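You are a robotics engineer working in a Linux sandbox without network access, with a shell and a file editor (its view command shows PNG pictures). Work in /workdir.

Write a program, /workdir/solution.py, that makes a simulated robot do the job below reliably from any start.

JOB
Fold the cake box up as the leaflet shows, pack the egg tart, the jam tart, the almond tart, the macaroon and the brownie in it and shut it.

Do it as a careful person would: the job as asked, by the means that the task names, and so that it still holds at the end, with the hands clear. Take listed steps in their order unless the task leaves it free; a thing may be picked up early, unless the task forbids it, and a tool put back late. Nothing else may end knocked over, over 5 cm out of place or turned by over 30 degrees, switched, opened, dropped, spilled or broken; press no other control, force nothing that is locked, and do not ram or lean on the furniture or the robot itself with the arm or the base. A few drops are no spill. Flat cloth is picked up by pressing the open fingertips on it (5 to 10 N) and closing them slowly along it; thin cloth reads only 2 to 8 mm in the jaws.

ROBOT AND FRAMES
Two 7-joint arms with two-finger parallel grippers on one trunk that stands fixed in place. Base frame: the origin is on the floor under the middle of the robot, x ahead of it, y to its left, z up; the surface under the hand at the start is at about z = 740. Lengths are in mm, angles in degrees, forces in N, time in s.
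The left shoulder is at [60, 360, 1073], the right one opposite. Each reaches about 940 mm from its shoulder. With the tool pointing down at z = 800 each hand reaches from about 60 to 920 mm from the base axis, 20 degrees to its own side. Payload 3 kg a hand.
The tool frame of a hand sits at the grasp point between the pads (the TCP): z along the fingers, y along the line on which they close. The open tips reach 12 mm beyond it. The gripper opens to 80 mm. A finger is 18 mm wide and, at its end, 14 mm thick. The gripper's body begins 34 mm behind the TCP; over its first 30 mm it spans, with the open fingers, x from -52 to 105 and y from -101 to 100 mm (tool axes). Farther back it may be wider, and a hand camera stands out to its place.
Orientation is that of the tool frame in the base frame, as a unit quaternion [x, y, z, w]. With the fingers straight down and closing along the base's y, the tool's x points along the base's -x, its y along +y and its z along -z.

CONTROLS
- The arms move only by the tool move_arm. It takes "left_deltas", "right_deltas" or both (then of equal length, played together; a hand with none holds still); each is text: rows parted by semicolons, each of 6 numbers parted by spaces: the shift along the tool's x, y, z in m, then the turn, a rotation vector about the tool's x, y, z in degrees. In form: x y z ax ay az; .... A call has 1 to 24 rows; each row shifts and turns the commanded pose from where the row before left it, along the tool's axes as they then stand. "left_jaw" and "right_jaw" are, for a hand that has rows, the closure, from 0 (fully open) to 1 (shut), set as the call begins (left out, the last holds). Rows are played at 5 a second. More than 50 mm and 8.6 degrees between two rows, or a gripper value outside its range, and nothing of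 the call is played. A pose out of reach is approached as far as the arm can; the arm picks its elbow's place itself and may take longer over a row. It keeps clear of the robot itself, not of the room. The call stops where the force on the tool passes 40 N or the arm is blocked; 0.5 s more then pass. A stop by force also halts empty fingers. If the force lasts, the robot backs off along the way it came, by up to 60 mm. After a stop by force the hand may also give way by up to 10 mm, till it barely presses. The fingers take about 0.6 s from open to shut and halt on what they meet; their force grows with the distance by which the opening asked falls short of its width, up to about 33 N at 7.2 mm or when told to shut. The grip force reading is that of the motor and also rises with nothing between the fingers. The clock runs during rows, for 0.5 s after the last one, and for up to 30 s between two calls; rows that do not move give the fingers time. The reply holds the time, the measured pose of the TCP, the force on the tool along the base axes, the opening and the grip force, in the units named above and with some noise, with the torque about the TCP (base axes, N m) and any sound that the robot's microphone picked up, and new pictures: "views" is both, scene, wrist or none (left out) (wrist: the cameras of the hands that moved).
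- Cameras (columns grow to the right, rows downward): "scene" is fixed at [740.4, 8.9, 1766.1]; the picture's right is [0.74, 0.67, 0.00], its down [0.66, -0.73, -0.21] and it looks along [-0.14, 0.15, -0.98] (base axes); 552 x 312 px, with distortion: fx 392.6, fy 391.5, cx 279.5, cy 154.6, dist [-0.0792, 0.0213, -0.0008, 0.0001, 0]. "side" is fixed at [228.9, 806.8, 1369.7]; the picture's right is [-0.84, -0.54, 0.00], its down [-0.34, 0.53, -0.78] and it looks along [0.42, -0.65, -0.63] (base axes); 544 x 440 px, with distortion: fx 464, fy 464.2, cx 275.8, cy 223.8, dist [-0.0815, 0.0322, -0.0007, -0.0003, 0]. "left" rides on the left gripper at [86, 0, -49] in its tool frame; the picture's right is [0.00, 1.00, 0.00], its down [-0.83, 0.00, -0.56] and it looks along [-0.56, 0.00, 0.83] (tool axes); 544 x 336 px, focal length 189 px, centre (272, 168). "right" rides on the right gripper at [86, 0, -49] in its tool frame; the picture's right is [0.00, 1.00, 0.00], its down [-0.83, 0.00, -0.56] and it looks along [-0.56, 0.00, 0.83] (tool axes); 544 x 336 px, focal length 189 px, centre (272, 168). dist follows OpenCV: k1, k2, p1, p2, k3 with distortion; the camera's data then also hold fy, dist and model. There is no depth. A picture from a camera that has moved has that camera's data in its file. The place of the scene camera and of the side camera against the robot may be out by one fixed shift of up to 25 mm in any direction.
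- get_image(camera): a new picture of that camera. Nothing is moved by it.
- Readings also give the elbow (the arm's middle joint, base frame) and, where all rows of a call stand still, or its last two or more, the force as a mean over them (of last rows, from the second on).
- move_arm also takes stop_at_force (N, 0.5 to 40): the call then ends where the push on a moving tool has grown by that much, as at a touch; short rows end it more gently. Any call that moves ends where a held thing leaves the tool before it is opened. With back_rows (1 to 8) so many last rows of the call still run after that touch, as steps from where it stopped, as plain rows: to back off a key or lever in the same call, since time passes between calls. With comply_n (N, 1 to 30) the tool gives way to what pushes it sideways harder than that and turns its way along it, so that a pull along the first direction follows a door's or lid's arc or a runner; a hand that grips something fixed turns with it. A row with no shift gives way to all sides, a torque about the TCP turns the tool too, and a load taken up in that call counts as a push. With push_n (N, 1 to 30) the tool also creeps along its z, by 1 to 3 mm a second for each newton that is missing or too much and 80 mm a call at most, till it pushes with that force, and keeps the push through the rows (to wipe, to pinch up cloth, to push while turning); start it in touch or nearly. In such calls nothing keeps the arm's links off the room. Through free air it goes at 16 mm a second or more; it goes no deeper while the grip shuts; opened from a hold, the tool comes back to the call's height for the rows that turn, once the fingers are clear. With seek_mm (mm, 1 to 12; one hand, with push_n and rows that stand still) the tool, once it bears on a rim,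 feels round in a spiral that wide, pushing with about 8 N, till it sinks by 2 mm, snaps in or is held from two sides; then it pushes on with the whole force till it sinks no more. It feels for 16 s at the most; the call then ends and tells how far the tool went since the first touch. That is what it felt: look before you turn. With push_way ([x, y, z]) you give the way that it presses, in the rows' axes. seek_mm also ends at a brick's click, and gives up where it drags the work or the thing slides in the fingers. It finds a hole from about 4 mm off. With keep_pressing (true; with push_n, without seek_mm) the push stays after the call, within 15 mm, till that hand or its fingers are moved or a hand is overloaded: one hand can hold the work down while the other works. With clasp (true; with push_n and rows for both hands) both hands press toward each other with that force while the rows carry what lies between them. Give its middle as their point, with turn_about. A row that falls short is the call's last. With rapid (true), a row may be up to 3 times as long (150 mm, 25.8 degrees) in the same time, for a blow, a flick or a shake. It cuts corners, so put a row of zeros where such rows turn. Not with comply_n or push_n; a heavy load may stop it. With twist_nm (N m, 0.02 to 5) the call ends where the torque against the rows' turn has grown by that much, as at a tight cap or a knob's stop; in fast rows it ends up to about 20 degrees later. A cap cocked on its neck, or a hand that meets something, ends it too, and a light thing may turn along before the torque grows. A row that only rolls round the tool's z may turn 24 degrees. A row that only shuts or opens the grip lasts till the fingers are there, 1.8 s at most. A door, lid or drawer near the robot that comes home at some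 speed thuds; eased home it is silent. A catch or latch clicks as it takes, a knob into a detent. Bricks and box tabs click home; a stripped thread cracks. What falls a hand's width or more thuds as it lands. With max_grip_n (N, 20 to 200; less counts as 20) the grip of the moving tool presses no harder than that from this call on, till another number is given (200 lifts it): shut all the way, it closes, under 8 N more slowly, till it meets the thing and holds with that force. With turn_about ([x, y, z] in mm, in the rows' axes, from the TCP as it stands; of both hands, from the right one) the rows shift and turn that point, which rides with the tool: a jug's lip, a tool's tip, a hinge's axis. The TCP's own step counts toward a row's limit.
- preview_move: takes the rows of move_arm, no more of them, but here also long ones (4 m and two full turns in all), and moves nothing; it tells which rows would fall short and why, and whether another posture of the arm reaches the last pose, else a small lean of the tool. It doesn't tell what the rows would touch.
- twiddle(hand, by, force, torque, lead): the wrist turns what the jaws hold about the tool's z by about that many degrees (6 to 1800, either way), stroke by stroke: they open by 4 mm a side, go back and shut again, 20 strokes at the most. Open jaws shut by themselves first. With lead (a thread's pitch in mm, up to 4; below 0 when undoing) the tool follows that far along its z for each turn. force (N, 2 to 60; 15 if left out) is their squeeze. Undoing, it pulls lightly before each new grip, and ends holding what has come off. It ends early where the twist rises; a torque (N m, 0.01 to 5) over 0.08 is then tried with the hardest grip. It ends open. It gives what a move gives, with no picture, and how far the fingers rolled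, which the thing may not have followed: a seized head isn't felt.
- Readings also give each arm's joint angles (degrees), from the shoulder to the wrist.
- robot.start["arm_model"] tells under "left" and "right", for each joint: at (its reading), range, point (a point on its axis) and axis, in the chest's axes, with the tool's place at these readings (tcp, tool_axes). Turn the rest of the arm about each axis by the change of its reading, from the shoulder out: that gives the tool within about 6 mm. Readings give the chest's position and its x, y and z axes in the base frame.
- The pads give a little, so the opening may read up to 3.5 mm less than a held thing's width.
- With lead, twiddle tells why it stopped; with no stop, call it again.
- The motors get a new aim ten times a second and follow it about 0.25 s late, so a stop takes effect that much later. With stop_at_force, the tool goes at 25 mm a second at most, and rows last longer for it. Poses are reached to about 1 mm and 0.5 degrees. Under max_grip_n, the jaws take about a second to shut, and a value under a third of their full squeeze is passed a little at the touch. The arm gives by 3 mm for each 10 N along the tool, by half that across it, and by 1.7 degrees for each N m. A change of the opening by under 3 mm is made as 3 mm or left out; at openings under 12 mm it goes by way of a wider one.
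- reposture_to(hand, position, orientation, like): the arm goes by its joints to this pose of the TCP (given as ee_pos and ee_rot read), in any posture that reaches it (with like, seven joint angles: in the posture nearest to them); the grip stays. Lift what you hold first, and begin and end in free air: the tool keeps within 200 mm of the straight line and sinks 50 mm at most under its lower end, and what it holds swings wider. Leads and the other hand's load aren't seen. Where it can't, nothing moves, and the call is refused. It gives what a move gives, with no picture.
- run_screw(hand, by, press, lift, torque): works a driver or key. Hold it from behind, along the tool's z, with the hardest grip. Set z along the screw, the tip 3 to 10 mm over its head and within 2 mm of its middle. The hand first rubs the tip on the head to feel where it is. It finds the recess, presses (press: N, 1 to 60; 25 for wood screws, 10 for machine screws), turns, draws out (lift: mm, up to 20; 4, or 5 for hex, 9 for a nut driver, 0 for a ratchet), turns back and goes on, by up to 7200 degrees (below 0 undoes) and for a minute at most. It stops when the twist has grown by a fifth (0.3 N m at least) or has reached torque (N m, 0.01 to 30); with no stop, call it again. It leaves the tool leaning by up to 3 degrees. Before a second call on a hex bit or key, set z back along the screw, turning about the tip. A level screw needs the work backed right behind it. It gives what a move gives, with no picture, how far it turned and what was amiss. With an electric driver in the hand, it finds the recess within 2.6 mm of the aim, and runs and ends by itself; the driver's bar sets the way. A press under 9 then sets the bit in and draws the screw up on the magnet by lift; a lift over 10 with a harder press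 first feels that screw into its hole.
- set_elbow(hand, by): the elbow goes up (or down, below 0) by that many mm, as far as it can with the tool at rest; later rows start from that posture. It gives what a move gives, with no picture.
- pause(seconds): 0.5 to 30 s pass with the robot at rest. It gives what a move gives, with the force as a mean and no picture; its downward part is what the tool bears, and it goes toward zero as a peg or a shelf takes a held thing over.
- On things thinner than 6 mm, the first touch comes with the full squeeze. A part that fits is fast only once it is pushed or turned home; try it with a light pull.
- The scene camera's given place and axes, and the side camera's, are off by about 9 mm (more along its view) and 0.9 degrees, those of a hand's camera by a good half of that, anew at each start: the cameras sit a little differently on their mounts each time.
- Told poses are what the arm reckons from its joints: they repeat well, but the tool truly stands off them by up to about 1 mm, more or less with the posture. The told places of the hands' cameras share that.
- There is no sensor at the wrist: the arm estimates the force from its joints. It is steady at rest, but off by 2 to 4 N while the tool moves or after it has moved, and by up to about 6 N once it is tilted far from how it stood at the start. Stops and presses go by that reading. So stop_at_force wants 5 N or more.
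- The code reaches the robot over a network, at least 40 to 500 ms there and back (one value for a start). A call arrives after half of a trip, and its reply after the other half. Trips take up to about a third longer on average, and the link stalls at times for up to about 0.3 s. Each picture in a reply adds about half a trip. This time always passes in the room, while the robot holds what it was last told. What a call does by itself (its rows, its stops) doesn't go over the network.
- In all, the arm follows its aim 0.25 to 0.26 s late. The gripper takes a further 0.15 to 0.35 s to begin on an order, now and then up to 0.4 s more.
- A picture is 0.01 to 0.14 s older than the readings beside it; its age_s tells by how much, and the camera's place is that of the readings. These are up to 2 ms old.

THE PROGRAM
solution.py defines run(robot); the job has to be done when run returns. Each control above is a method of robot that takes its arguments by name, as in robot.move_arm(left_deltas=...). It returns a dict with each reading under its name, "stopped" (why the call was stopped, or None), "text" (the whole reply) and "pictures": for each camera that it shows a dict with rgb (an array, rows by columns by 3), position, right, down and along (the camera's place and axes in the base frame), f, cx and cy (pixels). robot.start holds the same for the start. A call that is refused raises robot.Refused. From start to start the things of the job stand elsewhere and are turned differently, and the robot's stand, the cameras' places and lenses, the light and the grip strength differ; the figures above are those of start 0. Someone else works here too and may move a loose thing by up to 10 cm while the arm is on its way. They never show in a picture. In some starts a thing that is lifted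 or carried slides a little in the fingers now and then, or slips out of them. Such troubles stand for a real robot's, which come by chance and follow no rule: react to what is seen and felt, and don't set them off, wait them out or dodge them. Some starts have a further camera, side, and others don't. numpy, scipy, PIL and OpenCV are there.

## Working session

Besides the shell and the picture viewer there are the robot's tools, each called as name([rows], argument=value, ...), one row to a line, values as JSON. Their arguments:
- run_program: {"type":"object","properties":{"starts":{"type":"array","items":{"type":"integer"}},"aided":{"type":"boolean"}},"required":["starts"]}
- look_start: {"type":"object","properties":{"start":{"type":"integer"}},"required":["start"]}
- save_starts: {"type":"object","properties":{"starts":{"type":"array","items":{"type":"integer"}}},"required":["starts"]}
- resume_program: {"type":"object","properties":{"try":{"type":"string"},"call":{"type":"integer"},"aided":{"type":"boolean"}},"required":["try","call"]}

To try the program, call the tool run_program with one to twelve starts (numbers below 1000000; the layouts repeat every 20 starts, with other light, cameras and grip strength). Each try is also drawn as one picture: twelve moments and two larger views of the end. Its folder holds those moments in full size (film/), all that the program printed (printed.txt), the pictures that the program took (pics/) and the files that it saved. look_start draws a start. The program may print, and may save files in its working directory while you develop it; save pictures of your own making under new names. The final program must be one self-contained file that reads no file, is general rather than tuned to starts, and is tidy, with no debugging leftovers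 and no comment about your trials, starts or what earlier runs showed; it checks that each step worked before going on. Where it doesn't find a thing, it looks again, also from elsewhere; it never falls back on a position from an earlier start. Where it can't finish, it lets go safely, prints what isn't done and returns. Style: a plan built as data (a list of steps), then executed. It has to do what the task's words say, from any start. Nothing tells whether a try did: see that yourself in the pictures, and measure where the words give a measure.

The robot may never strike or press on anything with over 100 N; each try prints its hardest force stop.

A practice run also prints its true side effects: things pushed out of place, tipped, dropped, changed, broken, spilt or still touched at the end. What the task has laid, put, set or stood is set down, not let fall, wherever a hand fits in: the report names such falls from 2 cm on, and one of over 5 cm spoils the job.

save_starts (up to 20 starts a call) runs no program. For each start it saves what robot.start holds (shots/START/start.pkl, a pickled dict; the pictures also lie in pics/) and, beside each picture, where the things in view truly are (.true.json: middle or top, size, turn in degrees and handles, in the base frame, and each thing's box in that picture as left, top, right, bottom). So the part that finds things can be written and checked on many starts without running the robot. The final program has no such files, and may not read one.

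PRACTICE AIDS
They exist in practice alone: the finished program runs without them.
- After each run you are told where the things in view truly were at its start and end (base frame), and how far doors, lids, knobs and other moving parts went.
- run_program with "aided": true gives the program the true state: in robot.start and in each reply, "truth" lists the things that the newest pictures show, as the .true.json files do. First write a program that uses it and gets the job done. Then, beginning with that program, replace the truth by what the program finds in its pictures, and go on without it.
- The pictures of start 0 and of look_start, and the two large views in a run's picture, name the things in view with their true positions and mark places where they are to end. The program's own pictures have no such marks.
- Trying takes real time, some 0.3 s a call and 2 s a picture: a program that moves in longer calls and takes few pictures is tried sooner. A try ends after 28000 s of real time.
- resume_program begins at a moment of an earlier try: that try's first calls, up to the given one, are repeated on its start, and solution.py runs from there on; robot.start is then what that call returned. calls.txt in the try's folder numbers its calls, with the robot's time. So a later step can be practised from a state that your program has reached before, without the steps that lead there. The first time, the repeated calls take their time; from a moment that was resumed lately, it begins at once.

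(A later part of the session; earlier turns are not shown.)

```bash
cd /workdir && cat src/e_poses.py && sed -n 1,380p src/f_job.py
```

```text
# ---------------------------------------------------------------- hand poses in the box frame

# A flap is folded with the hand as a fork: the inner finger stands on the parent panel and pins it,
# the outer one hooks under the flap and drives it over as the jaws close and the wrist leans in.
# Card springs back by about two fifths, so each crease is bent past where it is to rest.
Fold = namedtuple("Fold", "hinge inward length camera stand leans")
SIDE_LEANS = ((20, -2), (25, -2), (35, 2), (45, 6), (58, 12), (70, 16), (80, 20), (90, 23), (100, 26),
              (110, 28), (130, 26), (150, 21), (160, 15))
WIDE_LEANS = ((30, -2), (45, 2), (60, 7), (75, 13), (90, 19), (105, 23), (115, 24), (130, 24),
              (150, 20), (160, 14.7), (170, 7.8), (178, 1.8))
FOLDS = {
    "left side": Fold(vec(-86.5, 0, 0), X, 48, Y, 41, SIDE_LEANS),
    "right side": Fold(vec(86.5, 55, 0), -X, 48, Y, 41, SIDE_LEANS),
    "left lid wing": Fold(vec(-82.1, 240, 0), X, 40, Y, 50, WIDE_LEANS),
    "right lid wing": Fold(vec(82.1, 240, 0), -X, 40, -Y, 50, WIDE_LEANS),
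    "lid flap": Fold(vec(20, 312, 0), -Y, 40, -X, 50, WIDE_LEANS),
}
FRONT_HINGE, BACK_HINGE = vec(0, -91.6, HALF_CARD), vec(0, 91.7, HALF_CARD)
WALL, PINCH_HEIGHT, CLEAR_HEIGHT = 48.0, 41.0, 115.0


def fork_setting(fold, angle):
    """The lean and the opening at which the outer finger holds the flap at this angle."""
    lean = np.interp(angle, *zip(*fold.leans))
    heel, slope = FINGER * (lean > 0), angle - lean
    stand = fold.stand + heel
    rise = PAD * (slope < 90) + stand * sin(lean) + HALF_CARD * (cos(lean) + cos(slope))
    contact = min(fold.length, rise / sin(slope))
    return lean, stand * cos(lean) + contact * cos(slope) + HALF_CARD * (sin(slope) - sin(lean)) - heel


def fork(fold, lean, opening):
    """The inner finger standing on the parent panel."""
    heel = FINGER * (lean > 0)
    across = cos(lean) * fold.inward - sin(lean) * Z
    foot = fold.hinge + (fold.stand + heel) * fold.inward + 2 * HALF_CARD * Z
    return tips_at(foot - (opening / 2 + heel) * across, attitude(fold.camera, fold.inward, lean))


def hook(fold, corner, lean):
    """The open hand with the upper corner of its outer pad at this point."""
    R = attitude(fold.camera, fold.inward, lean)
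    return tips_at(corner + 40 * (cos(lean) * fold.inward - sin(lean) * Z) + PAD * R[:, 2], R)


def at_side(side, angle):
    """The shut left fingers on the outer face of a side wall that stands at this angle."""
    along, outward = vec(side * cos(angle), 0, sin(angle)), vec(side * sin(angle), 0, -cos(angle))
    contact = vec(86.5 * side, 25, HALF_CARD) + 39 * along + HALF_CARD * outward
    return tips_at(contact + vec(FINGER * side, 0, 9 * sin(22)), attitude(Y, Y, 22))


def at_ear(side, end, angle, gap=0):
    """Shut fingers on the outer face of an ear that stands at this angle."""
    along = vec(-side * sin(angle), end * cos(angle), 0)
    outward = vec(side * cos(angle), end * sin(angle), 0)
    offset = HALF_CARD + gap + np.abs(outward) @ (16, 9, 0)
    R = attitude(end * Y, end * Y, np.interp(angle, (0, 150), (10, 25)))
    return tips_at(vec(86.5 * side, 88.2 * end, 30) + 36 * along + offset * outward, R)


def under_panel(end, pivot, elevation, reach, lean):
    """Shut fingers, leaning out, on the outer face of a panel at the front (-1) or back (1)."""
    R = attitude(-end * Y, end * Y, lean)
    along = vec(0, end * cos(elevation), sin(elevation))
    outward = vec(0, end * sin(elevation), -cos(elevation))
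    return tips_at(pivot + reach * along + (HALF_CARD + 9 * abs(outward @ R[:, 0])) * outward, R)


def lid_hinge(wall):
    return BACK_HINGE + WALL * vec(0, cos(wall), sin(wall))


def lid_sweep(x, keys):
    """Poses on the lid's outer face; a key is the back wall's angle, the lid's elevation,
    the distance from the lid's hinge and the hand's lean."""
    def pose(wall, elevation, reach, lean):
        return under_panel(1, lid_hinge(wall) + x * X, elevation, reach, lean)
    poses = [pose(*keys[0])]
    for a, b in zip(keys, keys[1:]):
        count = 2 + int(np.linalg.norm(pose(*a).p - pose(*b).p) / 12)
        poses += [pose(*key) for key in np.linspace(a, b, count + 1)[1:]]
    return poses


def inside_lid(point, wall, elevation):
    """Where the middle of a fingertip is that rests on this point of the lid's inner face."""
    along, inward = vec(0, cos(elevation), sin(elevation)), vec(0, -sin(elevation), cos(elevation))
    return (lid_hinge(wall) + point[0] * X + (point[1] - BACK_HINGE[1] - WALL) * along
            + (HALF_CARD + 9 * sin(elevation)) * inward)


def astride_front(inner_y, z, opening):
    """The jaws astride the front wall, with the inner pad's lower edge at this place."""
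    return tips_at(vec(0, inner_y - opening / 2, z), attitude(X))


def on_inner_wall(wall, elevation):
    """The y and z of the inner pad as it bears on the inner wall's outer face."""
    def along(angle):
        return vec(0, -cos(angle), sin(angle))
    point = (FRONT_HINGE + WALL * along(wall) + 6.8 * along((wall + elevation) / 2 + 17)
             + 38 * along(elevation) + HALF_CARD * along(elevation - 90))
    return point[1] - FINGER * np.clip((180 - elevation) / 40, 0, 1), point[2]


# ---------------------------------------------------------------- the job

PLACE = {"x": 8, "y": 8, "yaw": 3}
FRONT = ["front wall", "wall top", "inner wall"]
SPRUNG, LOCKED = (50.0, 53.0, 15.0), (89.0, 82.0, 98.0)  # how these three stand
EARS = ["left front ear", "right front ear", "right back ear", "left back ear"]
LID = ["back wall", "lid", "left lid wing", "right lid wing", "lid flap"]
SPRING_BACK, FIRST_LIFT = 0.575, 138
# From the box's middle to the nearest pastry: for the flat blank, for a hand at its front, for the tray
BLANK_GAP, WORK_GAP, PACK_GAP = 275, 300, 170

# crease: (how far it is bent at first, how far at most, lowest, wanted and highest angle of rest)
Bend = namedtuple("Bend", "first most low wanted high")
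BENDS = {
    **dict.fromkeys(["left side", "right side"], Bend(162, 168, 81, 85, 97)),
    **dict.fromkeys(["left front ear", "right front ear"], Bend(163, 182, 77, 83, 100)),
    **dict.fromkeys(["left back ear", "right back ear"], Bend(176, 186, 84, 88, 100)),
    **dict.fromkeys(["left lid wing", "right lid wing"], Bend(162, 176, 89, 94, 110)),
    "lid flap": Bend(120, 150, 60, 68, 85),
}

# After work on a crease: where along the box to look, and the ranges of the hinges that have moved
LYING = {"back wall": (0, 24), "lid": (0, 24)}
SIGHTS = {
    "left side": (0, {"left side": (0, 110)}),
    "right side": (0, {"left side": (50, 110), "right side": (0, 110)}),
    **{ear: (0, {ear: (0, 120)}) for ear in EARS},
    "back wall": (210, {"back wall": (0, 60), "lid": (0, 48)}),
    **{name: (FOLDS[name].hinge[1] - 25, {**LYING, name: (0, 120)}) for name in LID[2:]},
}


def carried_by(hinge):
    """The panels that turn with a hinge."""
    return [hinge] + [name for child in HINGES if MODEL[child].parent == hinge
                      for name in carried_by(child)]


class Job:
    def __init__(self, robot):
        self.arms = Arms(robot)
        self.box = dict.fromkeys(["yaw", *HINGES, *MOUNT["left"], *MOUNT["right"]], 0.0)
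        self.box.update(zip("xy", np.mean([aim.p for aim in self.arms.aim.values()], axis=0)), z=TABLE)
        self.edge = self.board_side = None
        self.pastries = {}  # the foot point of each pastry that is not yet packed
        self.packed = {}
        self.bent = {}  # how far each crease was last bent
        self.pinching = set()
        self.taken_from = None  # the right hand's pose when it gripped the pastry that it holds

    # ------------------------------------------------------------ moving in the box frame

    def go(self, hand, *poses, **manner):
        p, R = frame_of(self.box)
        self.arms.move(hand, [Pose(p + R @ pose.p, R @ pose.R) for pose in poses], **manner)

    def in_box_frame(self, pose):
        p, R = frame_of(self.box)
        return Pose(R.T @ (pose.p - p), R.T @ pose.R)

    def at(self, hand):
        return self.in_box_frame(self.arms.aim[hand])

    def travel(self, hand, pose, opening=None):
        """Go to the pose over the top of the tray."""
        here = self.at(hand)
        over = [shifted(each, (CLEAR_HEIGHT - each.p[2]) * Z) for each in (here, pose)
                if each.p[2] < CLEAR_HEIGHT]
        self.go(hand, *over, pose, opening=opening)

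    def park(self, hand, distance=235):
        side = SIDE_OF[hand]
        place = Pose(vec(0, distance * side, 190), attitude(side * Y, side * Y, 15))
        if np.linalg.norm(self.at(hand).p - place.p) > 25:
            self.travel(hand, place)

    def pressed(self, hand, pose, depth):
        """The pose that presses straight down, at about 2 N a mm, as the arm gives."""
        outward = unit((pose.p - self.in_box_frame(Pose(SHOULDER[hand], pose.R)).p) * (1, 1, 0))
        return shifted(pose, -depth * (Z + 0.25 * outward))

    def pinch(self, hand, side, y, lean=20):
        """Take hold of a side wall from above."""
        toward = SIDE_OF[hand] * Y
        grip = Pose(vec(side * 86.5, y, PINCH_HEIGHT), attitude(toward, toward, lean))
        self.travel(hand, drawn_back(grip, 45), opening=54)
        self.go(hand, grip, step=12)
        self.pinching.add(hand)
        self.go(hand, grip, grip, grip, grip, opening=0)

    def heave(self, hand, height):
        """Hold the pinched wall this far above the table; below 0, press it down."""
        here = self.at(hand)
        levels = [0, height] if height < 0 < here.p[2] - PINCH_HEIGHT - 3 else [height]
        self.go(hand, *(shifted(here, (PINCH_HEIGHT + z - here.p[2]) * Z) for z in levels), step=6)

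    def slide(self, hand, x, y, yaw=0):
        """Slide the box by its pinched wall."""
        self.heave(hand, 1)
        grip = self.at(hand)
        self.box.update(x=x, y=y, yaw=yaw)
        self.go(hand, grip, step=10, swivel=2)

    def unpinch(self, hand):
        self.pinching.discard(hand)
        self.go(hand, self.at(hand), opening=40)
        self.go(hand, drawn_back(self.at(hand), 60), step=20)

    def let_go(self):
        """Put down what is held and take both hands clear."""
        for hand in ("right", "left"):
            self.arms.aim[hand] = self.arms.measured(hand)
            for move in (self.release, self.park):
                with suppress(Trouble, self.arms.robot.Refused):
                    move(hand)

    def release(self, hand):
        if hand in self.pinching:
            self.heave(hand, 0)
            self.unpinch(hand)
        elif hand == "right" and self.taken_from:
            place, self.taken_from = self.taken_from, None
            self.travel(hand, shifted(place, 30 * Z))
            self.go(hand, place, step=9)
            self.release(hand)
        elif self.at(hand).p[2] < CLEAR_HEIGHT:
            opening = self.arms.opening(hand)
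            self.go(hand, self.at(hand), opening=min(opening + 20, 80) if opening > 10 else None)
            self.go(hand, drawn_back(self.at(hand), 70), step=12)

    # ------------------------------------------------------------ looking

    def picture(self, hand, x, y, z, camera=-X):
        self.travel(hand, Pose(vec(x, y, z), attitude(camera)))
        view = self.arms.view(hand)
        self.arms.aim[hand] = self.arms.measured(hand)
        return view

    def look(self, y=0, moved=(), hand="left", unsure=()):
        """Find the box again; moved gives the range in which each of some hinges may now stand."""
        loose = {name for hinge in moved for name in carried_by(hinge)}
        known = [name for name in PANELS if name not in unsure]
        steady = card([name for name in known if name not in loose])
        for offset in (vec(0, 0, 0), vec(-30, 20 * SIDE_OF[hand], 70), vec(40, 0, 110)):
            view = self.picture(hand, *(vec(-45, y, self.headroom(y)) + offset))
            for lost in (False, True):
                box = dict(self.box)
                if lost:
                    search_place(box, view, steady, 120, 30)
                fit(box, [view], steady, PLACE, (10, 6, 3, 2))
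                for hinges in self.search_order(moved):
                    ranges = {h: np.arange(moved[h][0], moved[h][1] + 1, 3.0 * len(hinges))
                              for h in hinges}
                    search_values(box, [view], card(carried_by(hinges[0])), ranges, 1.5 * len(hinges))
                bent = {hinge: 4 for hinge in HINGES if box[hinge] != 0 or hinge in moved}
                fit(box, [view], card(known), {**PLACE, **bent}, (5, 3, 2, 2))
                if agreement(box, [view], card(known), least=100) > 0.6:
                    self.box = box
                    return view
        raise Trouble("the box is not to be made out")

    def look_at(self, name):
        self.look(*SIGHTS[name])

    @staticmethod
    def search_order(moved):
        """The moved hinges in groups: the back wall and the lid are searched together."""
        pair = ("back wall", "lid") if {"back wall", "lid"} <= set(moved) else ()
        return [pair] * bool(pair) + [(hinge,) for hinge in moved if hinge not in pair]

    def headroom(self, y):
        """A height for the looking hand that is clear of the lid."""
        frames = panel_frames(self.box)
        points = np.vstack([frames[name].p + MODEL[name].points @ frames[name].R.T for name in LID])
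        points = (points - frame_of(self.box).p) @ frame_of(self.box).R
        return max(165, np.max(points[np.abs(points[:, 1] - y) < 150, 2], initial=0) + 50)

    def find_blank(self):
        """Find the flat blank under the left hand, or else from further places."""
        blank = card(PANELS, outline_only=True)
        for place in (None, vec(480, 230, 1090), vec(600, 100, 1090), vec(450, 60, 1090)):
            if place is not None:
                self.arms.move("left", [Pose(place, attitude(-X))])
            view = self.arms.view("left")
            box = {**self.box, "x": view.tool.p[0] + 60, "y": view.tool.p[1] - 60, "yaw": 0.0}
            search_place(box, view, card(PANELS), 240, 40)
            fit(box, [view], blank, {**PLACE, **mount_errors("left")}, (12, 8, 4, 2))
            if agreement(box, [view], blank, least=100) > 0.6:
                self.box.update({key: box[key] for key in PLACE})
                return
        raise Trouble("the blank is not to be seen")

    def survey(self):
        """Calibrate both hand cameras on the blank; find the table's edge and the pastries."""
        self.find_blank()
        self.park("right")
        left = [self.picture("left", *place) for place in
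                ((-40, 150, 230, Y), (-60, 80, 230, -X), (-40, 30, 230, -Y))]
        self.park("left")
        right = [self.picture("right", *place) for place in ((-70, -170, 210, -Y), (-80, -160, 190, -X))]
        blank = card(PANELS, outline_only=True)
        fit(self.box, left + right, blank, {**PLACE, **mount_errors("left"), **mount_errors("right")},
            (16, 12, 8, 4, 2, 2))
        if min(agreement(self.box, views, blank) for views in (left, right)) < 0.65:
            raise Trouble("the pictures of the blank do not agree")
        self.edge = find_table_edge(self.box, left[::2])
        self.find_board()
        self.park("right")

    def find_board(self):
        for x, y, z in ((-130, -260, 270), (-220, -260, 300), (-30, -260, 270), (-130, -380, 300)):
            place = vec(self.box["x"] + x, self.box["y"] + y, TABLE + z)
            self.travel("right", self.in_box_frame(Pose(place, attitude(-X))))
            around = vec(place[0] + 90, place[1], BOARD)
            found = find_pastries(self.box, self.arms.view("right"), PASTRIES, around, 240)
            if len(found) > len(self.pastries):
                self.pastries = {name: frame_of(pastry).p for name, pastry in found.items()}
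            if len(found) == len(PASTRIES):
                break
        if len(self.pastries) < 3:
            raise Trouble("the pastries are not to be seen")
        middle = np.mean(list(self.pastries.values()), axis=0)
        self.pastries = {name: self.pastries.get(name, middle) for name in PASTRIES}
        self.board_side = max(foot[1] for foot in self.pastries.values())

    # ------------------------------------------------------------ creases

    def next_bend(self, name):
        """How far to bend this crease now, or None if it rests where it should."""
        bend, rest = BENDS[name], self.box[name]
        if rest > bend.high:
            raise Trouble(f"the {name} stands at {rest:.0f} degrees")
        if rest >= bend.low:
            return None
        if rest < 0.65 * bend.wanted or name not in self.bent:
            return bend.first
        return min(self.bent[name] + (bend.wanted - rest) / SPRING_BACK, bend.most)

    def stand_fork(self, hand, fold, lean, opening, depth):
        lever = (opening / 2 + FINGER * (lean > 0)) * cos(lean) - TIP * sin(lean)
        return self.pressed(hand, fork(fold, lean + 0.0032 * depth * lever, opening), depth)

    def drive_over(self, hand, fold, start, top):
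        """With the fork standing and wide open, bend the flap to the top angle and let it back."""
        lean_now, opening = fork_setting(fold, start)[0], 80
        for angle in (*np.arange(start, top), top):
            lean, wanted = fork_setting(fold, angle)
            if opening - wanted >= 3.3 or abs(lean - lean_now) > 3 or angle == top:
                lean_now, opening = lean, wanted if opening - wanted >= 3.1 else opening
                self.go(hand, self.stand_fork(hand, fold, lean, opening, 8.5),
                        opening=opening, step=8, swivel=4)
        self.go(hand, self.stand_fork(hand, fold, lean_now, opening, 4), step=3)
        for angle in np.linspace(top, SPRING_BACK * top - 14, 5)[1:]:
            lean, opening = fork_setting(fold, angle)
            self.go(hand, self.stand_fork(hand, fold, lean, opening, 4), opening=opening, step=12)
        self.go(hand, *(shifted(self.at(hand), z * Z) for z in (4, 8, 14, 30, 55, 80)))

    def lift_hooked(self, hand, fold, top):
        """The outer finger is under the flap's edge: stand the fork up and bend the flap."""
        self.go(hand, hook(fold, fold.hinge - (fold.length - 8.5) * fold.inward + 23 * Z, -10),
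                step=3, swivel=3)
        self.go(hand, self.stand_fork(hand, fold, -2, 80, 8), step=2, swivel=2)
        self.drive_over(hand, fold, fold.leans[0][0] + 3, top)

    def bend_further(self, name, top):
        """Come down astride a flap that already stands, and bend it further."""
        fold = FOLDS[name]
        start = max(self.box[name] - 12, 45)
        lean = fork_setting(fold, start)[0]
        self.travel("left", shifted(fork(fold, lean, 80), 55 * Z - 6 * fold.inward), opening=80)
        self.go("left", shifted(fork(fold, lean, 80), 8 * Z - 6 * fold.inward), step=15)
        self.go("left", self.stand_fork("left", fold, lean, 80, 10), step=3)
        self.drive_over("left", fold, start, top)

    def settle(self, name, bend):
        """Call bend with a growing top angle until the crease rests where it should."""
        for _ in range(3):
            top = self.next_bend(name)
            if top is None or top == self.bent.get(name) == BENDS[name].most:
                break
            bend(top)
            self.bent[name] = top
        if self.next_bend(name) and self.box[name] < BENDS[name].low - 5:
            raise Trouble(f"the {name} springs back to {self.box[name]:.0f} degrees")

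    # ------------------------------------------------------------ the sides

    def place(self, gap):
        """The x, y and yaw of the box this far from the pastries, within reach of both arms."""
        y = max(self.board_side + gap, 110)
        x = np.clip(640 - 0.4 * y, self.edge + 100, self.edge + 170)
        stretch = np.linalg.norm((vec(x, y, TABLE) - SHOULDER["right"]))
        return x, y, -np.clip((stretch - 750) / 4, 0, 24)

    def drag_to_edge(self):
        """Drag the blank by the fingertips until the left side juts out over the table's edge."""
        for _ in range(5):
            dx = self.edge + 14 + 86.5 * cos(self.box["yaw"]) - self.box["x"]
            dy = self.place(BLANK_GAP)[1] - self.box["y"]
            if -5 < dx < 4 and abs(dy) < 15:
                return
            way = np.array([(np.clip(dx, -abs(dy), 0), dy, 0), (dx, dy, 0)]) @ frame_of(self.box).R / 0.94
            press = tips_at(vec(0, 65, 3), attitude(Y))
            self.travel("left", shifted(press, 10 * Z), opening=0)
            self.go("left", shifted(press, -5 * Z), step=3)
            self.go("left", *(shifted(press, each - 5 * Z) for each in way), step=10)
            self.go("left", shifted(self.at("left"), 20 * Z), step=7)
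            self.box.update(x=self.box["x"] + dx, y=self.box["y"] + dy)
            self.look(60)
        raise Trouble("the blank does not follow the fingers")

    def fold_left_side(self, name):
        if self.box[name] > 50:
            return
        self.drag_to_edge()
        near = np.linalg.norm(frame_of(self.box).p - SHOULDER["left"]) < 440
        hand, other = ("right", "left") if near else ("left", "right")
        fold = FOLDS[name]
        if near:
            fold = fold._replace(hinge=fold.hinge - 55 * Y, camera=-Y)
        rim = fold.hinge - fold.length * fold.inward - 5.5 * Z
        self.park(other)
        self.travel(hand, shifted(hook(fold, rim - 9 * X, -20), 30 * Z), opening=80)
        self.go(hand, hook(fold, rim - 9 * X, -20), hook(fold, rim + 7 * X, -20), step=7)
        self.go(hand, self.stand_fork(hand, fold, -19, 80, 10), step=2.5)
        self.go(hand, self.stand_fork(hand, fold, -2, 80, 10), step=2.5, swivel=2)
        self.drive_over(hand, fold, 23, FIRST_LIFT)
        self.park("right")
        self.look_at(name)
        if self.box[name] < 55:
            raise Trouble("the left side is not up")

    def fold_right_side(self, name):
        """Tip the blank over the table's edge, so that a finger gets under the far side."""
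        overhang = 40
        if self.box[name] > 50:
            return
        self.park("left")
        self.pinch("right", -1, -20)
        self.slide("right", self.edge + 86.5 - overhang, self.place(BLANK_GAP)[1])
        self.box["left side"] = 90.0
        self.look(230)
        fold, grip = FOLDS[name], self.at("right")
        pivot = vec(self.edge - self.box["x"], 0, 0)
        rim = Pose(fold.hinge + (fold.length - 6) * X, grip.R)
        lever = rim.p[0] + 6 - pivot[0]
        high, low = np.degrees(46 / lever), np.degrees(28 / lever)
        under = hook(fold, swung(rim, pivot, -Y, low).p, -28)
        self.travel("left", shifted(under, 25 * X + 70 * Z), opening=80)
        self.go("right", swung(shifted(grip, -Z), pivot, -Y, high), step=3, swivel=3)
        self.go("left", shifted(under, 25 * X), step=15)
        self.go("left", under, step=6)
        self.go("right", swung(shifted(grip, -Z), pivot, -Y, low - 1), step=3, swivel=3)
        self.unpinch("right")
        self.park("right")
        self.lift_hooked("left", fold, FIRST_LIFT)
        self.look_at(name)
        if self.box[name] < 55:
            raise Trouble("the right side is not up")

    def move_to_work(self):
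        place = self.place(WORK_GAP)
        self.park("left")
        self.pinch("right", -1, -20)
        self.slide("right", *place)
        self.unpinch("right")
        self.park("right")
        self.look()
        if np.linalg.norm(frame_of(self.box).p[:2] - place[:2]) > 15:
            raise Trouble("the blank did not come along")

    def set_side_upright(self, name):
        """The right hand holds the opposite wall, the left one pushes this one over."""
        side = -1 if "left" in name else 1

        def bend(top):
            self.park("left")
            self.pinch("right", -side, -58, lean=25)
            self.heave("right", -7)
```

```bash
cd /workdir && sed -n 381,740p src/f_job.py && cat src/g_plan.py
```

```text
            start = self.box[name] - 14
            self.travel("left", shifted(at_side(side, start), 35 * Z), opening=0)
            self.go("left", at_side(side, start), step=12)
            self.go("left", *(at_side(side, angle) for angle in (*np.arange(start, top, 6), top, top)))
            self.go("left", *(at_side(side, angle) for angle in np.linspace(top, 78, 9)[1:]),
                    *(shifted(at_side(side, 78), z * Z) for z in (12, 35, 65)))
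            self.unpinch("right")
            self.park("right")
            self.look(0, {name: (50, 110)})
        self.settle(name, bend)

    # ------------------------------------------------------------ the ears and the front

    def fold_ear(self, name):
        """One hand holds the side wall, the other sweeps the ear round."""
        side, end = -1 if "left" in name else 1, -1 if "front" in name else 1
        worker, holder = ("right", "left") if end < 0 else ("left", "right")

        def bend(top):
            self.park(worker)
            self.pinch(holder, side, 70 if end < 0 else -58)
            self.heave(holder, -3)
            start = self.box[name] - 35
            self.travel(worker, shifted(at_ear(side, end, start, gap=8), 30 * Z), opening=0)
            self.go(worker, at_ear(side, end, start, gap=8), step=15)
            self.go(worker, *(at_ear(side, end, angle) for angle in (*np.arange(start, top, 10), top, top)))
            self.go(worker, *(at_ear(side, end, angle) for angle in np.linspace(top, 100, 6)[1:]),
                    *(shifted(at_ear(side, end, 100), z * Z) for z in (10, 25, 50, 75)))
            if worker == "right":
                self.park("right")
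            self.unpinch(holder)
            self.park("right")
            self.look_at(name)
        self.settle(name, bend)

    def raise_front(self):
        """Raise the front wall and roll its top and the inner wall over, without locking them."""
        self.park("right")
        self.pinch("left", -1, 35)
        if self.box["y"] < self.place(WORK_GAP)[1] - 15:
            self.slide("left", *self.place(WORK_GAP))
        x, start = -62, 20
        entry = tips_at(vec(x, -180, 19), attitude(Y, -Y, 45))
        self.heave("left", 55)
        self.travel("right", drawn_back(entry, 50), opening=0)
        self.go("right", entry, step=8)
        self.heave("left", -6)
        self.go("right", *(under_panel(-1, FRONT_HINGE + x * X, angle, 80, min(37 + 0.4 * angle, 50))
                           for angle in np.arange(start, 89, 4)))
        top = vec(x, -89, 50)
        for first, last in ((90, 185), (185, 205), (205, 225)):
            self.go("right", *(under_panel(-1, top + 0.2 * (angle - 90) * X, angle, 36,
                                           np.interp(angle, (90, 220), (50, 35)))
                               for angle in np.arange(first, last + 1, 5)))
            if self.arms.push("right") > 15:
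                break
        self.go("right", *(under_panel(-1, top + 22 * X, angle, 40, 45)
                           for angle in np.linspace(last - 15, 100, 8)))
        self.go("right", shifted(self.at("right"), vec(0, -70, 30)), step=15)
        self.park("right", 235 + self.box["y"] - self.place(PACK_GAP)[1])
        self.slide("left", *self.place(PACK_GAP))
        self.unpinch("left")
        self.look_at_front()
        if self.box["front wall"] == 0:
            raise Trouble("the front wall is not up")

    def look_at_front(self):
        """The front's white panels are hard to tell apart, but the slots show if it is locked."""
        self.box.update(zip(FRONT, SPRUNG))
        view = self.look(unsure=FRONT + EARS[:2])
        flat = {**self.box, **dict.fromkeys(FRONT, 0.0)}
        if agreement(flat, [view], card(FRONT, outline_only=True)) > 0.6:
            self.box = flat
        elif not slots_open(self.box, view):
            self.box.update(zip(FRONT + EARS[:2], (*LOCKED, 90, 90)))

    def lock_front(self):
        """Press the inner wall down and squeeze it against the front wall: the tabs click in."""
        wall, elevation = SPRUNG[0], sum(SPRUNG)
        self.park("right")
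        # Held upright, the side wall stops the front wall before it can lever the ears inward.
        self.pinch("left", -1, 62, lean=30)
        self.heave("left", -6)
        y, z = on_inner_wall(wall, elevation)
        self.travel("right", astride_front(y - 8, z + 40, 54), opening=54)
        self.go("right", astride_front(y - 8, z + 6, 54), step=15)
        self.go("right", *(astride_front(*on_inner_wall(*stage), 54)
                           for stage in np.linspace((wall, elevation), (87, 190), 6)), step=5)
        for dip in (22, 35, 47, 58, 68, 78):
            y, z = -84.8 + 39.5 * cos(dip - 2), 49.5 - 39.5 * sin(dip - 2)
            self.go("right", astride_front(y, z, y + 93.5), opening=y + 93.5, step=3)
        self.go("right", *[astride_front(-83, 12, 8)] * 3, opening=0)
        for _ in range(4):
            # The tabs scrape over the base: rocking the hand eases them along.
            if self.arms.opening("right") > 12.5:
                self.go("right", astride_front(-94, 15, 0), step=2)
                self.go("right", astride_front(-88.3, 10, 0), step=2)
        for depth in (6, 9, 12):
            # The palm presses on the wall's top while the jaws move the tabs over their slots.
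            home = self.pressed("right", astride_front(-88.3, 7, 0), depth)
            self.go("right", self.at("right"), self.at("right"), opening=16)
            self.go("right", home, step=3)
            self.go("right", home, home, home, home, opening=0)
            if self.arms.clicks >= 2:
                break
        self.go("right", home, home, opening=30)
        self.go("right", astride_front(-88.3, 12, 0), astride_front(-88.3, 70, 0), step=15)
        self.park("right")
        self.unpinch("left")
        self.look_at_front()
        if self.box["front wall"] < 78 or self.arms.clicks < 2:
            raise Trouble("the tabs are not in their slots")

    # ------------------------------------------------------------ the back wall and the lid

    def hold_tray(self):
        if "right" not in self.pinching:
            self.park("left")
            self.pinch("right", -1, -25)
            self.heave("right", -5)

    def raise_back(self, name):
        """Lift the tray, set it down with the lid on the left fingers, and sweep the lid up."""
        if self.box[name] > 20:
            return
        self.hold_tray()
        entry = tips_at(vec(-50, 341, 9), attitude(-Y, Y, 50))
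        self.travel("left", drawn_back(entry, 55), opening=0)
        self.heave("right", 44)
        self.go("left", entry, step=9)
        self.heave("right", -6)
        self.go("left", *lid_sweep(-50, [
            (2, 4, 195, 50), (18, 33, 192, 55), (28, 66, 188, 62), (28, 92, 175, 70),
            (32, 97, 110, 70), (42, 102, 60, 68), (56, 108, 32, 62), (72, 118, 14, 55),
            (84, 120, 0, 50), (91, 100, -6, 50), (70, 100, 10, 60), (45, 90, 60, 70),
            (35, 75, 170, 70), (20, 35, 235, 60)]))
        self.go("left", shifted(self.at("left"), 110 * Z))
        self.box.update({name: 36.0, "lid": 22.0})
        self.look_at(name)
        if self.box[name] < 15:
            raise Trouble("the back wall is not up")

    def hook_lid_flap(self, name, top):
        """Hook a wing or the flap while the lid is in the air, then fold it with the lid pinned."""
        fold = FOLDS[name]
        rim = fold.hinge - fold.length * fold.inward
        roll = 11 if name == "left lid wing" else 0  # the wrist cannot lean far toward the robot
        under = hook(fold, rim + 8 * fold.inward + 22 * Z, roll - 25)
        way, foot = [shifted(under, -22 * fold.inward)], fold.hinge + 26 * fold.inward
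        wall, elevation = self.box["back wall"], self.box["back wall"] + self.box["lid"]
        lying = inside_lid(foot, wall, elevation)[2] < 42
        if not lying:
            low = np.degrees(np.arcsin(35 / (foot - BACK_HINGE)[1]))
            way = [shifted(way[0], inside_lid(foot, *stage) - inside_lid(foot, low, low))
                   for stage in np.linspace((wall + 9, elevation + 17), (low, low), 11)]
        self.travel("left", shifted(way[0], 60 * Z), opening=80)
        held = self.at("right")
        if lying:
            self.heave("right", 0)
            grip = self.at("right")
            self.go("right", shifted(swung(grip, rim, Y, roll), 40 * Z), step=6, swivel=2)
        self.go("left", *way, step=12)
        self.go("left", under, step=5)
        if lying:
            self.go("right", grip, held, step=6, swivel=2)
        self.lift_hooked("left", fold, top)

    def fold_lid_flap(self, name):
        def bend(top):
            self.hold_tray()
            if self.box[name] < 45:
                self.hook_lid_flap(name, top)
            else:
                self.bend_further(name, top)
            self.box.update({"back wall": 2.0, "lid": 4.0, name: SPRING_BACK * top})
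            self.look_at(name)
        self.settle(name, bend)

    def inspect_tray(self):
        """Let go of the tray and find it with the camera that will guide the packing."""
        self.park("left")
        self.release("right")
        self.look(-40, hand="right")

    # ------------------------------------------------------------ the pastries

    def over(self, foot, camera, height):
        """The right hand above a pastry; it leans a little where the arm is stretched."""
        back = (SHOULDER["right"] - foot) * (1, 1, 0)
        lean = np.clip((np.linalg.norm(back) - 778) / 3.2, 0, 15)
        return Pose(foot + (22 + height) * Z, attitude(heading(camera), unit(back), lean))

    def from_middle(self, point):
        """How far the point is from the tray's middle, toward the nearest wall."""
        return np.abs(self.in_box_frame(Pose(point, np.eye(3))).p[:2]).max()

    def spot(self, name, view, around, span):
        """The pastry in this view, standing on the board, on the table or in the box."""
        pastry = find_pastries(self.box, view, [name], around, span).get(name)
        if pastry:
            fit(pastry, [view], outline(name), {"x": 8, "y": 8, "z": 6, "yaw": 5}, (3, 2, 2))
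            level = (TABLE + 2 * HALF_CARD if self.from_middle(frame_of(pastry).p) < 80
                     else BOARD if pastry["z"] > TABLE + 3 else TABLE)
            sight = frame_of(pastry).p + PASTRIES[name].height * Z - view.camera(pastry).p
            pastry.update(zip("xyz", frame_of(pastry).p + sight * (level - pastry["z"]) / sight[2]))
            fit(pastry, [view], outline(name), {"x": 5, "y": 5, "yaw": 5}, (3, 2))
        return pastry

    def find_again(self, name):
        """Look for the pastry where it was last seen, then from further off."""
        last = self.pastries[name]
        for offset, camera, span in (((0, 0, 100), 200, 110), ((0, 0, 200), 250, 200),
                                     ((-70, 90, 220), 180, 240), ((-40, -90, 220), 180, 240)):
            self.travel("right", self.in_box_frame(self.over(last + vec(*offset[:2], 0), camera, offset[2])))
            view = self.arms.view("right")
            found = find_pastries(self.box, view, self.pastries, last, span, self.packed.values())
            self.pastries.update({each: frame_of(pastry).p for each, pastry in found.items()})
            pastry = name in found and self.spot(name, view, self.pastries[name], 9)
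            if pastry:
                return pastry
        raise Trouble(f"the {name} is not to be seen")

    def grasp_heading(self, name, pastry):
        """The heading of the camera at which the fingers have the most room."""
        width, slot = PASTRIES[name].width, PASTRIES[name].slot[2] + self.box["yaw"]
        others = [foot for other, foot in {**self.pastries, **self.packed}.items() if other != name]

        def merit(camera):
            fingers = frame_of(pastry).p + np.outer((1, -1), heading(camera + 90)) * (width / 2 + 13)
            gaps = [np.linalg.norm(finger - foot) for finger in fingers for foot in others]
            gaps += [30 + abs(self.from_middle(finger) - 86.5) for finger in fingers]
            return min(*gaps, 52) - 0.03 * abs(camera - slot)
        if name == "brownie":
            return max((180 + wrap(pastry["yaw"], 90) + turns for turns in (0, 90)), key=merit)
        return max(np.arange(130, 310, 10), key=merit)

    def held(self, name):
        """The pastry's foot point against the TCP, if the camera shows it between the fingers."""
        view = self.arms.view("right")
        foot = view.tool.p - 22 * Z
        pastry = {**self.box, **dict(zip("xyz", foot)),
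                  "yaw": np.degrees(np.arctan2(view.tool.R[1, 0], view.tool.R[0, 0]))}
        fit(pastry, [view], outline(name), {"x": 3, "y": 3, "z": 2}, (10, 6, 3, 2))
        if colour_match(pastry, view, name, frame_of(pastry).p[None])[0] > 0.25:
            return frame_of(pastry).p - view.tool.p
        self.taken_from = None
        raise Trouble(f"the {name} is not in the fingers")

    def pick(self, name):
        width, grip = PASTRIES[name].width, PASTRIES[name].grip
        pastry = self.find_again(name)
        for _ in range(4):
            foot, camera = frame_of(pastry).p, self.grasp_heading(name, pastry)
            self.arms.move("right", [self.over(foot, camera, 65)], opening=width + 12)
            self.arms.move("right", [self.over(foot, camera, 42)])
            pastry = self.spot(name, self.arms.view("right"), foot, 45) or self.find_again(name)
            self.pastries[name] = frame_of(pastry).p
            if np.linalg.norm(self.pastries[name] - foot) < 6:
                break
        else:
            raise Trouble(f"the {name} does not stay in one place")
        foot = self.pastries[name]
        if name == "brownie":
            camera += wrap(pastry["yaw"] - camera, 90)
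        self.arms.move("right", [self.over(foot, camera, height) for height in (30, 0)], step=10)
        self.arms.move("right", [self.over(foot, camera, 0)] * 4, opening=grip)
        self.taken_from = self.at("right")
        self.arms.move("right", [self.over(foot, camera, height) for height in (3, 8, 16, 24)])
        self.held(name)

    def pack(self, name):
        width, _, grip, _, (x, y, camera) = PASTRIES[name]
        self.pick(name)
        carry = Pose(vec(x, y, 84), attitude(heading(camera)))
        here = self.at("right")
        self.go("right", shifted(here, (84 - here.p[2]) * Z), step=10)
        self.go("right", carry, step=20, swivel=6)
        offset = frame_of(self.box).R.T @ self.held(name)
        offset[:2] -= np.clip(offset[:2], -2, 2)
        down = Pose(vec(x, y, 2 * HALF_CARD + 1) - np.clip(offset, (-8, -8, -30), (8, 8, -21)), carry.R)
        self.go("right", shifted(down, 35 * Z), down, step=9)
        self.go("right", down, down, opening=width + 3)
        self.taken_from = None
        self.pastries[name] = frame_of(self.box).p + frame_of(self.box).R @ vec(x, y, 2 * HALF_CARD)
        self.go("right", *(shifted(down, z * Z) for z in (8, 18, 30, 55, 90)))
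        pastry = self.spot(name, self.arms.view("right"), self.pastries[name], 30)
        if not pastry or np.linalg.norm(frame_of(pastry).p - self.pastries[name]) > 7:
            raise Trouble(f"the {name} does not stand in its place")
        self.packed[name] = self.pastries.pop(name)

    # ------------------------------------------------------------ shutting

    def prop_lid(self, x):
        """Tip the tray about its front edge and set it down with the lid on the left fingers."""
        self.pinch("right", -1, -25, lean=8)
        grip, entry = self.at("right"), tips_at(vec(x, 290, 42), attitude(-Y, Y, 70))
        self.travel("left", drawn_back(entry, 60), opening=0)
        self.go("right", swung(grip, vec(0, -93, 0), X, 10.5), step=3, swivel=2)
        self.go("left", entry, step=9)
        self.go("right", grip, step=3, swivel=2)
        self.unpinch("right")

    def swing_lid(self, x):
        """Swing the lid up and over, while the right fingertips pin the front wall."""
        self.prop_lid(x)
        pin = tips_at(vec(-20, -88.5, 51.5) + 9 * vec(0, cos(35), sin(35)), attitude(-Y, -Y, 35))
        self.travel("right", shifted(pin, 8 * Z), opening=60)
        self.go("right", self.pressed("right", pin, 6), step=3)
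        self.go("left", *lid_sweep(x, [(14, 14, 155, 70), (25, 38, 152, 66), (48, 68, 148, 64),
                                       (64, 89, 135, 70), (80, 108, 120, 68), (90, 128, 110, 57)]))
        self.go("right", shifted(pin, 5 * Z), step=4)

    def shut(self):
        """Bring the lid down, push its flap in behind the front wall and press it home."""
        x, R = -12, attitude(-Y, -Y, 30)

        def corner_at(y, z):
            return tips_at(vec(0, y, z) + 9 * R[:, 0], R)
        if self.box["back wall"] + self.box["lid"] < 120:
            self.swing_lid(x)
        self.go("right", corner_at(-170, 70), opening=0)
        self.go("left", *lid_sweep(x, [(90, 128, 110, 57), (90, 145, 110, 48), (90, 163, 110, 42)]),
                opening=0)
        self.go("right", corner_at(-112, 78))
        self.go("right", corner_at(-100, 78), corner_at(-74.5, 68), step=4)
        self.go("left", *lid_sweep(x, [(90, 163, 110, 42), (90, 169, 110, 40)]), step=3)
        self.go("right", corner_at(-90, 66), step=4)
        self.go("right", corner_at(-170, 90))
        self.go("left", *lid_sweep(x, [(90, 169, 110, 40), (90, 181, 110, 40)]), step=3)
        self.go("left", *(shifted(self.at("left"), z * Z) for z in (3, 6, 12, 25, 50)))
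        self.park("right")
        self.measure_lid()
        if self.box["back wall"] + self.box["lid"] < 177:
            raise Trouble("the lid is not shut")

    def measure_lid(self):
        views = [self.picture("left", -45, y, 225) for y in (-55, 55)]
        self.park("left")
        elevation = lid_elevation(self.box, views)
        self.box.update({"back wall": min(elevation, 88), "lid": max(elevation - 88, 0)})

    def look_at_lid(self):
        self.measure_lid()
        self.look(-70, hand="right", unsure=LID)
        self.park("right")


def mount_errors(hand):
    return dict(zip(MOUNT[hand], (8, 8, 8, 1, 1, 1)))


# ---------------------------------------------------------------- the plan

# The review is the look that tells how things stand after the step has failed.
Step = namedtuple("Step", "what action review")


def crease_step(what, action, name):
    return Step(what.format(name), partial(action, name=name), partial(Job.look_at, name=name))


PLAN = [
    Step("find the blank, the table's edge and the pastries", Job.survey, Job.find_blank),
    crease_step("fold up the {}", Job.fold_left_side, "left side"),
    crease_step("fold up the {}", Job.fold_right_side, "right side"),
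    Step("slide the blank back onto the table", Job.move_to_work, Job.look),
    *(crease_step("set the {} upright", Job.set_side_upright, side)
      for side in ("left side", "right side")),
    *(crease_step("fold in the {}", Job.fold_ear, ear) for ear in EARS),
    Step("fold up the front wall", Job.raise_front, Job.look_at_front),
    Step("lock the inner wall's tabs", Job.lock_front, Job.look_at_front),
    crease_step("fold up the {}", Job.raise_back, "back wall"),
    *(crease_step("fold the {}", Job.fold_lid_flap, flap)
      for flap in ("right lid wing", "left lid wing", "lid flap")),
    Step("look into the open box", Job.inspect_tray, Job.let_go),
    *(Step(f"pack the {name}", partial(Job.pack, name=name), Job.inspect_tray) for name in PASTRIES),
    Step("shut the lid", Job.shut, Job.look_at_lid),
]
ATTEMPTS = 4


def carry_out(job, step):
    """Try a step a few times, letting go and looking afresh in between."""
    for attempt in range(ATTEMPTS):
        try:
            if attempt:
                step.review(job)
            step.action(job)
            return True
        except (Trouble, job.arms.robot.Refused) as trouble:
            print(f"Could not {step.what}: {trouble}")
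            job.let_go()
    return False


def run(robot):
    job = Job(robot)
    for number, step in enumerate(PLAN):
        if not carry_out(job, step):
            print("Not done:", "; ".join(each.what for each in PLAN[number:]))
            return
    print("The box is folded, packed and shut.")
```

```bash
cd /workdir && cat dev/hook.py; cat build; cat lg; cat sm; ./lg runs/060_start5 22 200 | head -120
```

```text
# ================= dev hook =================
import sys, pickle, time, base64
np.set_printoptions(precision=1, suppress=True, linewidth=220)
SH={'left side':'LS','right side':'RS','left front ear':'LF','right front ear':'RF','left back ear':'LB','right back ear':'RB','front wall':'FW','wall top':'WT','inner wall':'IW','back wall':'BW','lid':'LID','left lid wing':'LW','right lid wing':'RW','lid flap':'FL'}
LOG=open('log.txt','w')
def log(*a): print(*a,file=LOG,flush=True)
def where():
    f=sys._getframe(1); out=[]
    while f:
        n=f.f_code.co_name
        if f.f_globals is globals() and n not in('move','go','call','where','run','carry_out','view','lf','settle'): out.append(f'{n}:{f.f_lineno}')
        f=f.f_back
    return '<'.join(out[:3])
class Spy:
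    def __init__(s,robot,n=0):
        s.r=robot; s.start=robot.start; s.Refused=robot.Refused; s.n=n; s.job=None; s.T={}; s.seen={}; s.clock=0; s.last=robot.start
    def __getattr__(s,name):
        def call(**k):
            try: r=getattr(s.r,name)(**k)
            except s.Refused as e:
                log('REFUSED',name,where(),str(e)[:200]); raise
            s.n+=1; s.clock=r.get('clock',s.clock); s.last=r
            if 'truth' in r and r.get('pictures'):
                s.seen={t['name']:t for t in r['truth']}; s.T.update(s.seen)
            if name in('move_arm','set_elbow','reposture_to'):
              for h in('left','right'):
                if h+'_deltas' not in k and k.get('hand')!=h: continue
                p,R=frame_of(s.job.box); q=R.T@(np.array(r[h+'_ee_pos'])-p)
                notes=[l[:160] for l in r['text'].split('\n') if not l.startswith(('clock','left_','right_','chest','left joints allow','right joints allow','stops so far','stopped in'))]
                log(f"  {s.n} t{s.clock:.0f} {h[0]} {where()} n{k.get(h+'_deltas','').count(';')+1} p{q} F{R.T@np.array(r[h+'_contact_force'])} o{r[h+'_opening']:.0f}/{r[h+'_grasp_force']:.0f} q{np.round(r[h+'_joint angles']).astype(int)}",'STOP '+str(r['stopped'])[:80] if r['stopped'] else '',*notes)
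              if WATCH and any(w in where() for w in WATCH) and name=='move_arm':
                for c in WATCHCAM: s.snap('',c)
            elif name=='get_image' and 'snap' not in where(): log(f"  {s.n} t{s.clock:.0f} pic {k['camera']} {where()}")
            return r
        return call
    def truth(s):
        b=s.seen.get('cake box',{})
        return f"{b.get('centre')} {b.get('yaw')} tilt{b.get('tilt')} "+' '.join(f"{SH[n[9:]]}={s.seen[n]['now']:.0f}" for n in sorted(s.seen) if n[9:] in SH and abs(s.seen[n]['now'])>0.5)
    def snap(s,tag,*cams):
        for c in cams or('scene',):
            try: s.get_image(camera=c)
            except s.Refused: continue
            log('SNAP',tag,c,s.truth())
def est(b): return f"[{b['x']:.1f}, {b['y']:.1f}] {b['yaw']:.1f} "+' '.join(f'{SH[h]}={b[h]:.0f}' for h in sorted(HINGES) if abs(b[h])>0.5)
_lf=Job.look
def lf(s,*a,**k):
    t=time.process_time()
    try:
        v=_lf(s,*a,**k); log('LOOK est',est(s.box),f'agree {agreement(s.box,[v],card(PANELS),100):.2f} cpu {time.process_time()-t:.1f}'); return v
    finally:
        if s.arms.robot.seen: log('     tru',s.arms.robot.truth())
Job.look=lf
_spot=Job.spot
def sp(s,name,*a):
    r=_spot(s,name,*a); t=s.arms.robot.seen.get(name,{})
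    log('SPOT',name,r and np.array([r[k] for k in('x','y','z','yaw')]),'tru',t.get('centre'),t.get('yaw'),t.get('tilt')); return r
Job.spot=sp
_held=Job.held
def hd(s,name):
    r=None
    try: r=_held(s,name); return r
    finally:
        t=s.arms.robot.seen.get(name,{})
        log('HELD',name,r,'tru',t and np.array(t['centre'])-s.arms.measured('right').p,t.get('tilt'))
Job.held=hd
_le=lid_elevation
def lid_elevation(st,views):
    r=_le(st,views); log('LID elevation',r,'tru',SPY.truth()); return r
_cm=colour_match
def colour_match(st,v,name,feet):
    r=_cm(st,v,name,feet)
    if sys._getframe(1).f_code.co_name=='held': log('   held colour',r.round(2).tolist())
    return r
_print=print
def print(*a,**k):
    _print(*a,**k)
    if 'file' not in k: log('PRINT',*a)
def dump(job): return {**{k:v for k,v in vars(job).items() if k!='arms'},'aim':{h:tuple(p) for h,p in job.arms.aim.items()},'reply':{k:v for k,v in job.arms.reply.items() if k.startswith(('left_','right_'))}}
WATCH=(); WATCHCAM=("right",); STATE=None; FIRST=0; LAST=99; CALL=0
def run(robot):
    global SPY
    SPY=spy=Spy(robot,CALL); states={}
    if STATE: d=pickle.loads(base64.b64decode(STATE)); spy.start=d.pop('reply')
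    job=spy.job=Job(spy)
    if STATE:
        job.arms.aim={h:Pose(*p) for h,p in d.pop('aim').items()}; vars(job).update(d)
    for number,step in enumerate(PLAN):
        if number<FIRST: continue
        states[number]=(spy.n,pickle.dumps(dump(job))); pickle.dump(states,open('states.pkl','wb'))
        if number>LAST: break
        log(f'STEP {number} call {spy.n} t{spy.clock:.0f} {step.what}')
        if not carry_out(job,step):
            print('FAILED at step',number,'call',spy.n); return
        if number==0: log('edge',job.edge,'pastries',job.pastries,'est',est(job.box),np.array([job.box[k] for k in MOUNT['left']+MOUNT['right']]))
    if EXPERIMENT: EXPERIMENT(job,spy)
    print('done, calls',spy.n)
EXPERIMENT=None
#!/usr/bin/env python3
"""build [final] | [last=N] [from=runs/DIR:STEP] [exp=name]"""
import sys,glob,pickle,base64
src=''.join(open(f).read() for f in sorted(glob.glob('/workdir/src/[a-g]_*.py')))
o=dict(a.split('=') for a in sys.argv[1:] if '=' in a)
if 'final' not in sys.argv:
    src+=open('/workdir/dev/hook.py').read()
    if 'last' in o: src+=f"LAST={o['last']}\n"
    if 'from' in o:
        d,s=o['from'].split(':'); n,st=pickle.load(open(f'/workdir/runs/{d}/states.pkl','rb'))[int(s)]
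        src+=f"STATE={base64.b64encode(st)!r}; FIRST={s}; CALL={n}\n"; print('resume',d,'call',n)
    if 'exp' in o: src+=open(f"/workdir/dev/{o['exp']}.py").read()
compile(src,'solution.py','exec'); open('/workdir/solution.py','w').write(src)
#!/bin/bash
# lg DIR [fromstep] : compact log
awk -v s="STEP ${2:-0} " 'index($0,s)==1{p=1} p||s=="STEP 0 "' /workdir/runs/$1/log.txt | sed 's/ q\[[^]]*\]//; s/travel:[0-9]*<//; s/  */ /g; s/\[ /[/g; s/SNAP  *[a-z]* //; s/ tilt0//' | cut -c1-${3:-150}
#!/bin/bash
# sm RUN : one-line-per-event summary of all starts of a run
for d in /workdir/runs/$1_start*; do echo "== $(basename $d): $(grep -c . $d/log.txt) lines, last $(grep '^STEP' $d/log.txt | tail -1 | cut -c1-60)"; awk '/^STEP/{s=$2} /PRINT|LID elev|REFUSED/{print "  s" s, substr($0,1,170)} /STOP/ && !/held thing/{i=index($0,"STOP"); print "  s" s, $1,$3,$4, substr($0,i,70)}' $d/log.txt; doneawk: fatal: cannot open file `/workdir/runs/runs/060_start5/log.txt' for reading: No such file or directory
```

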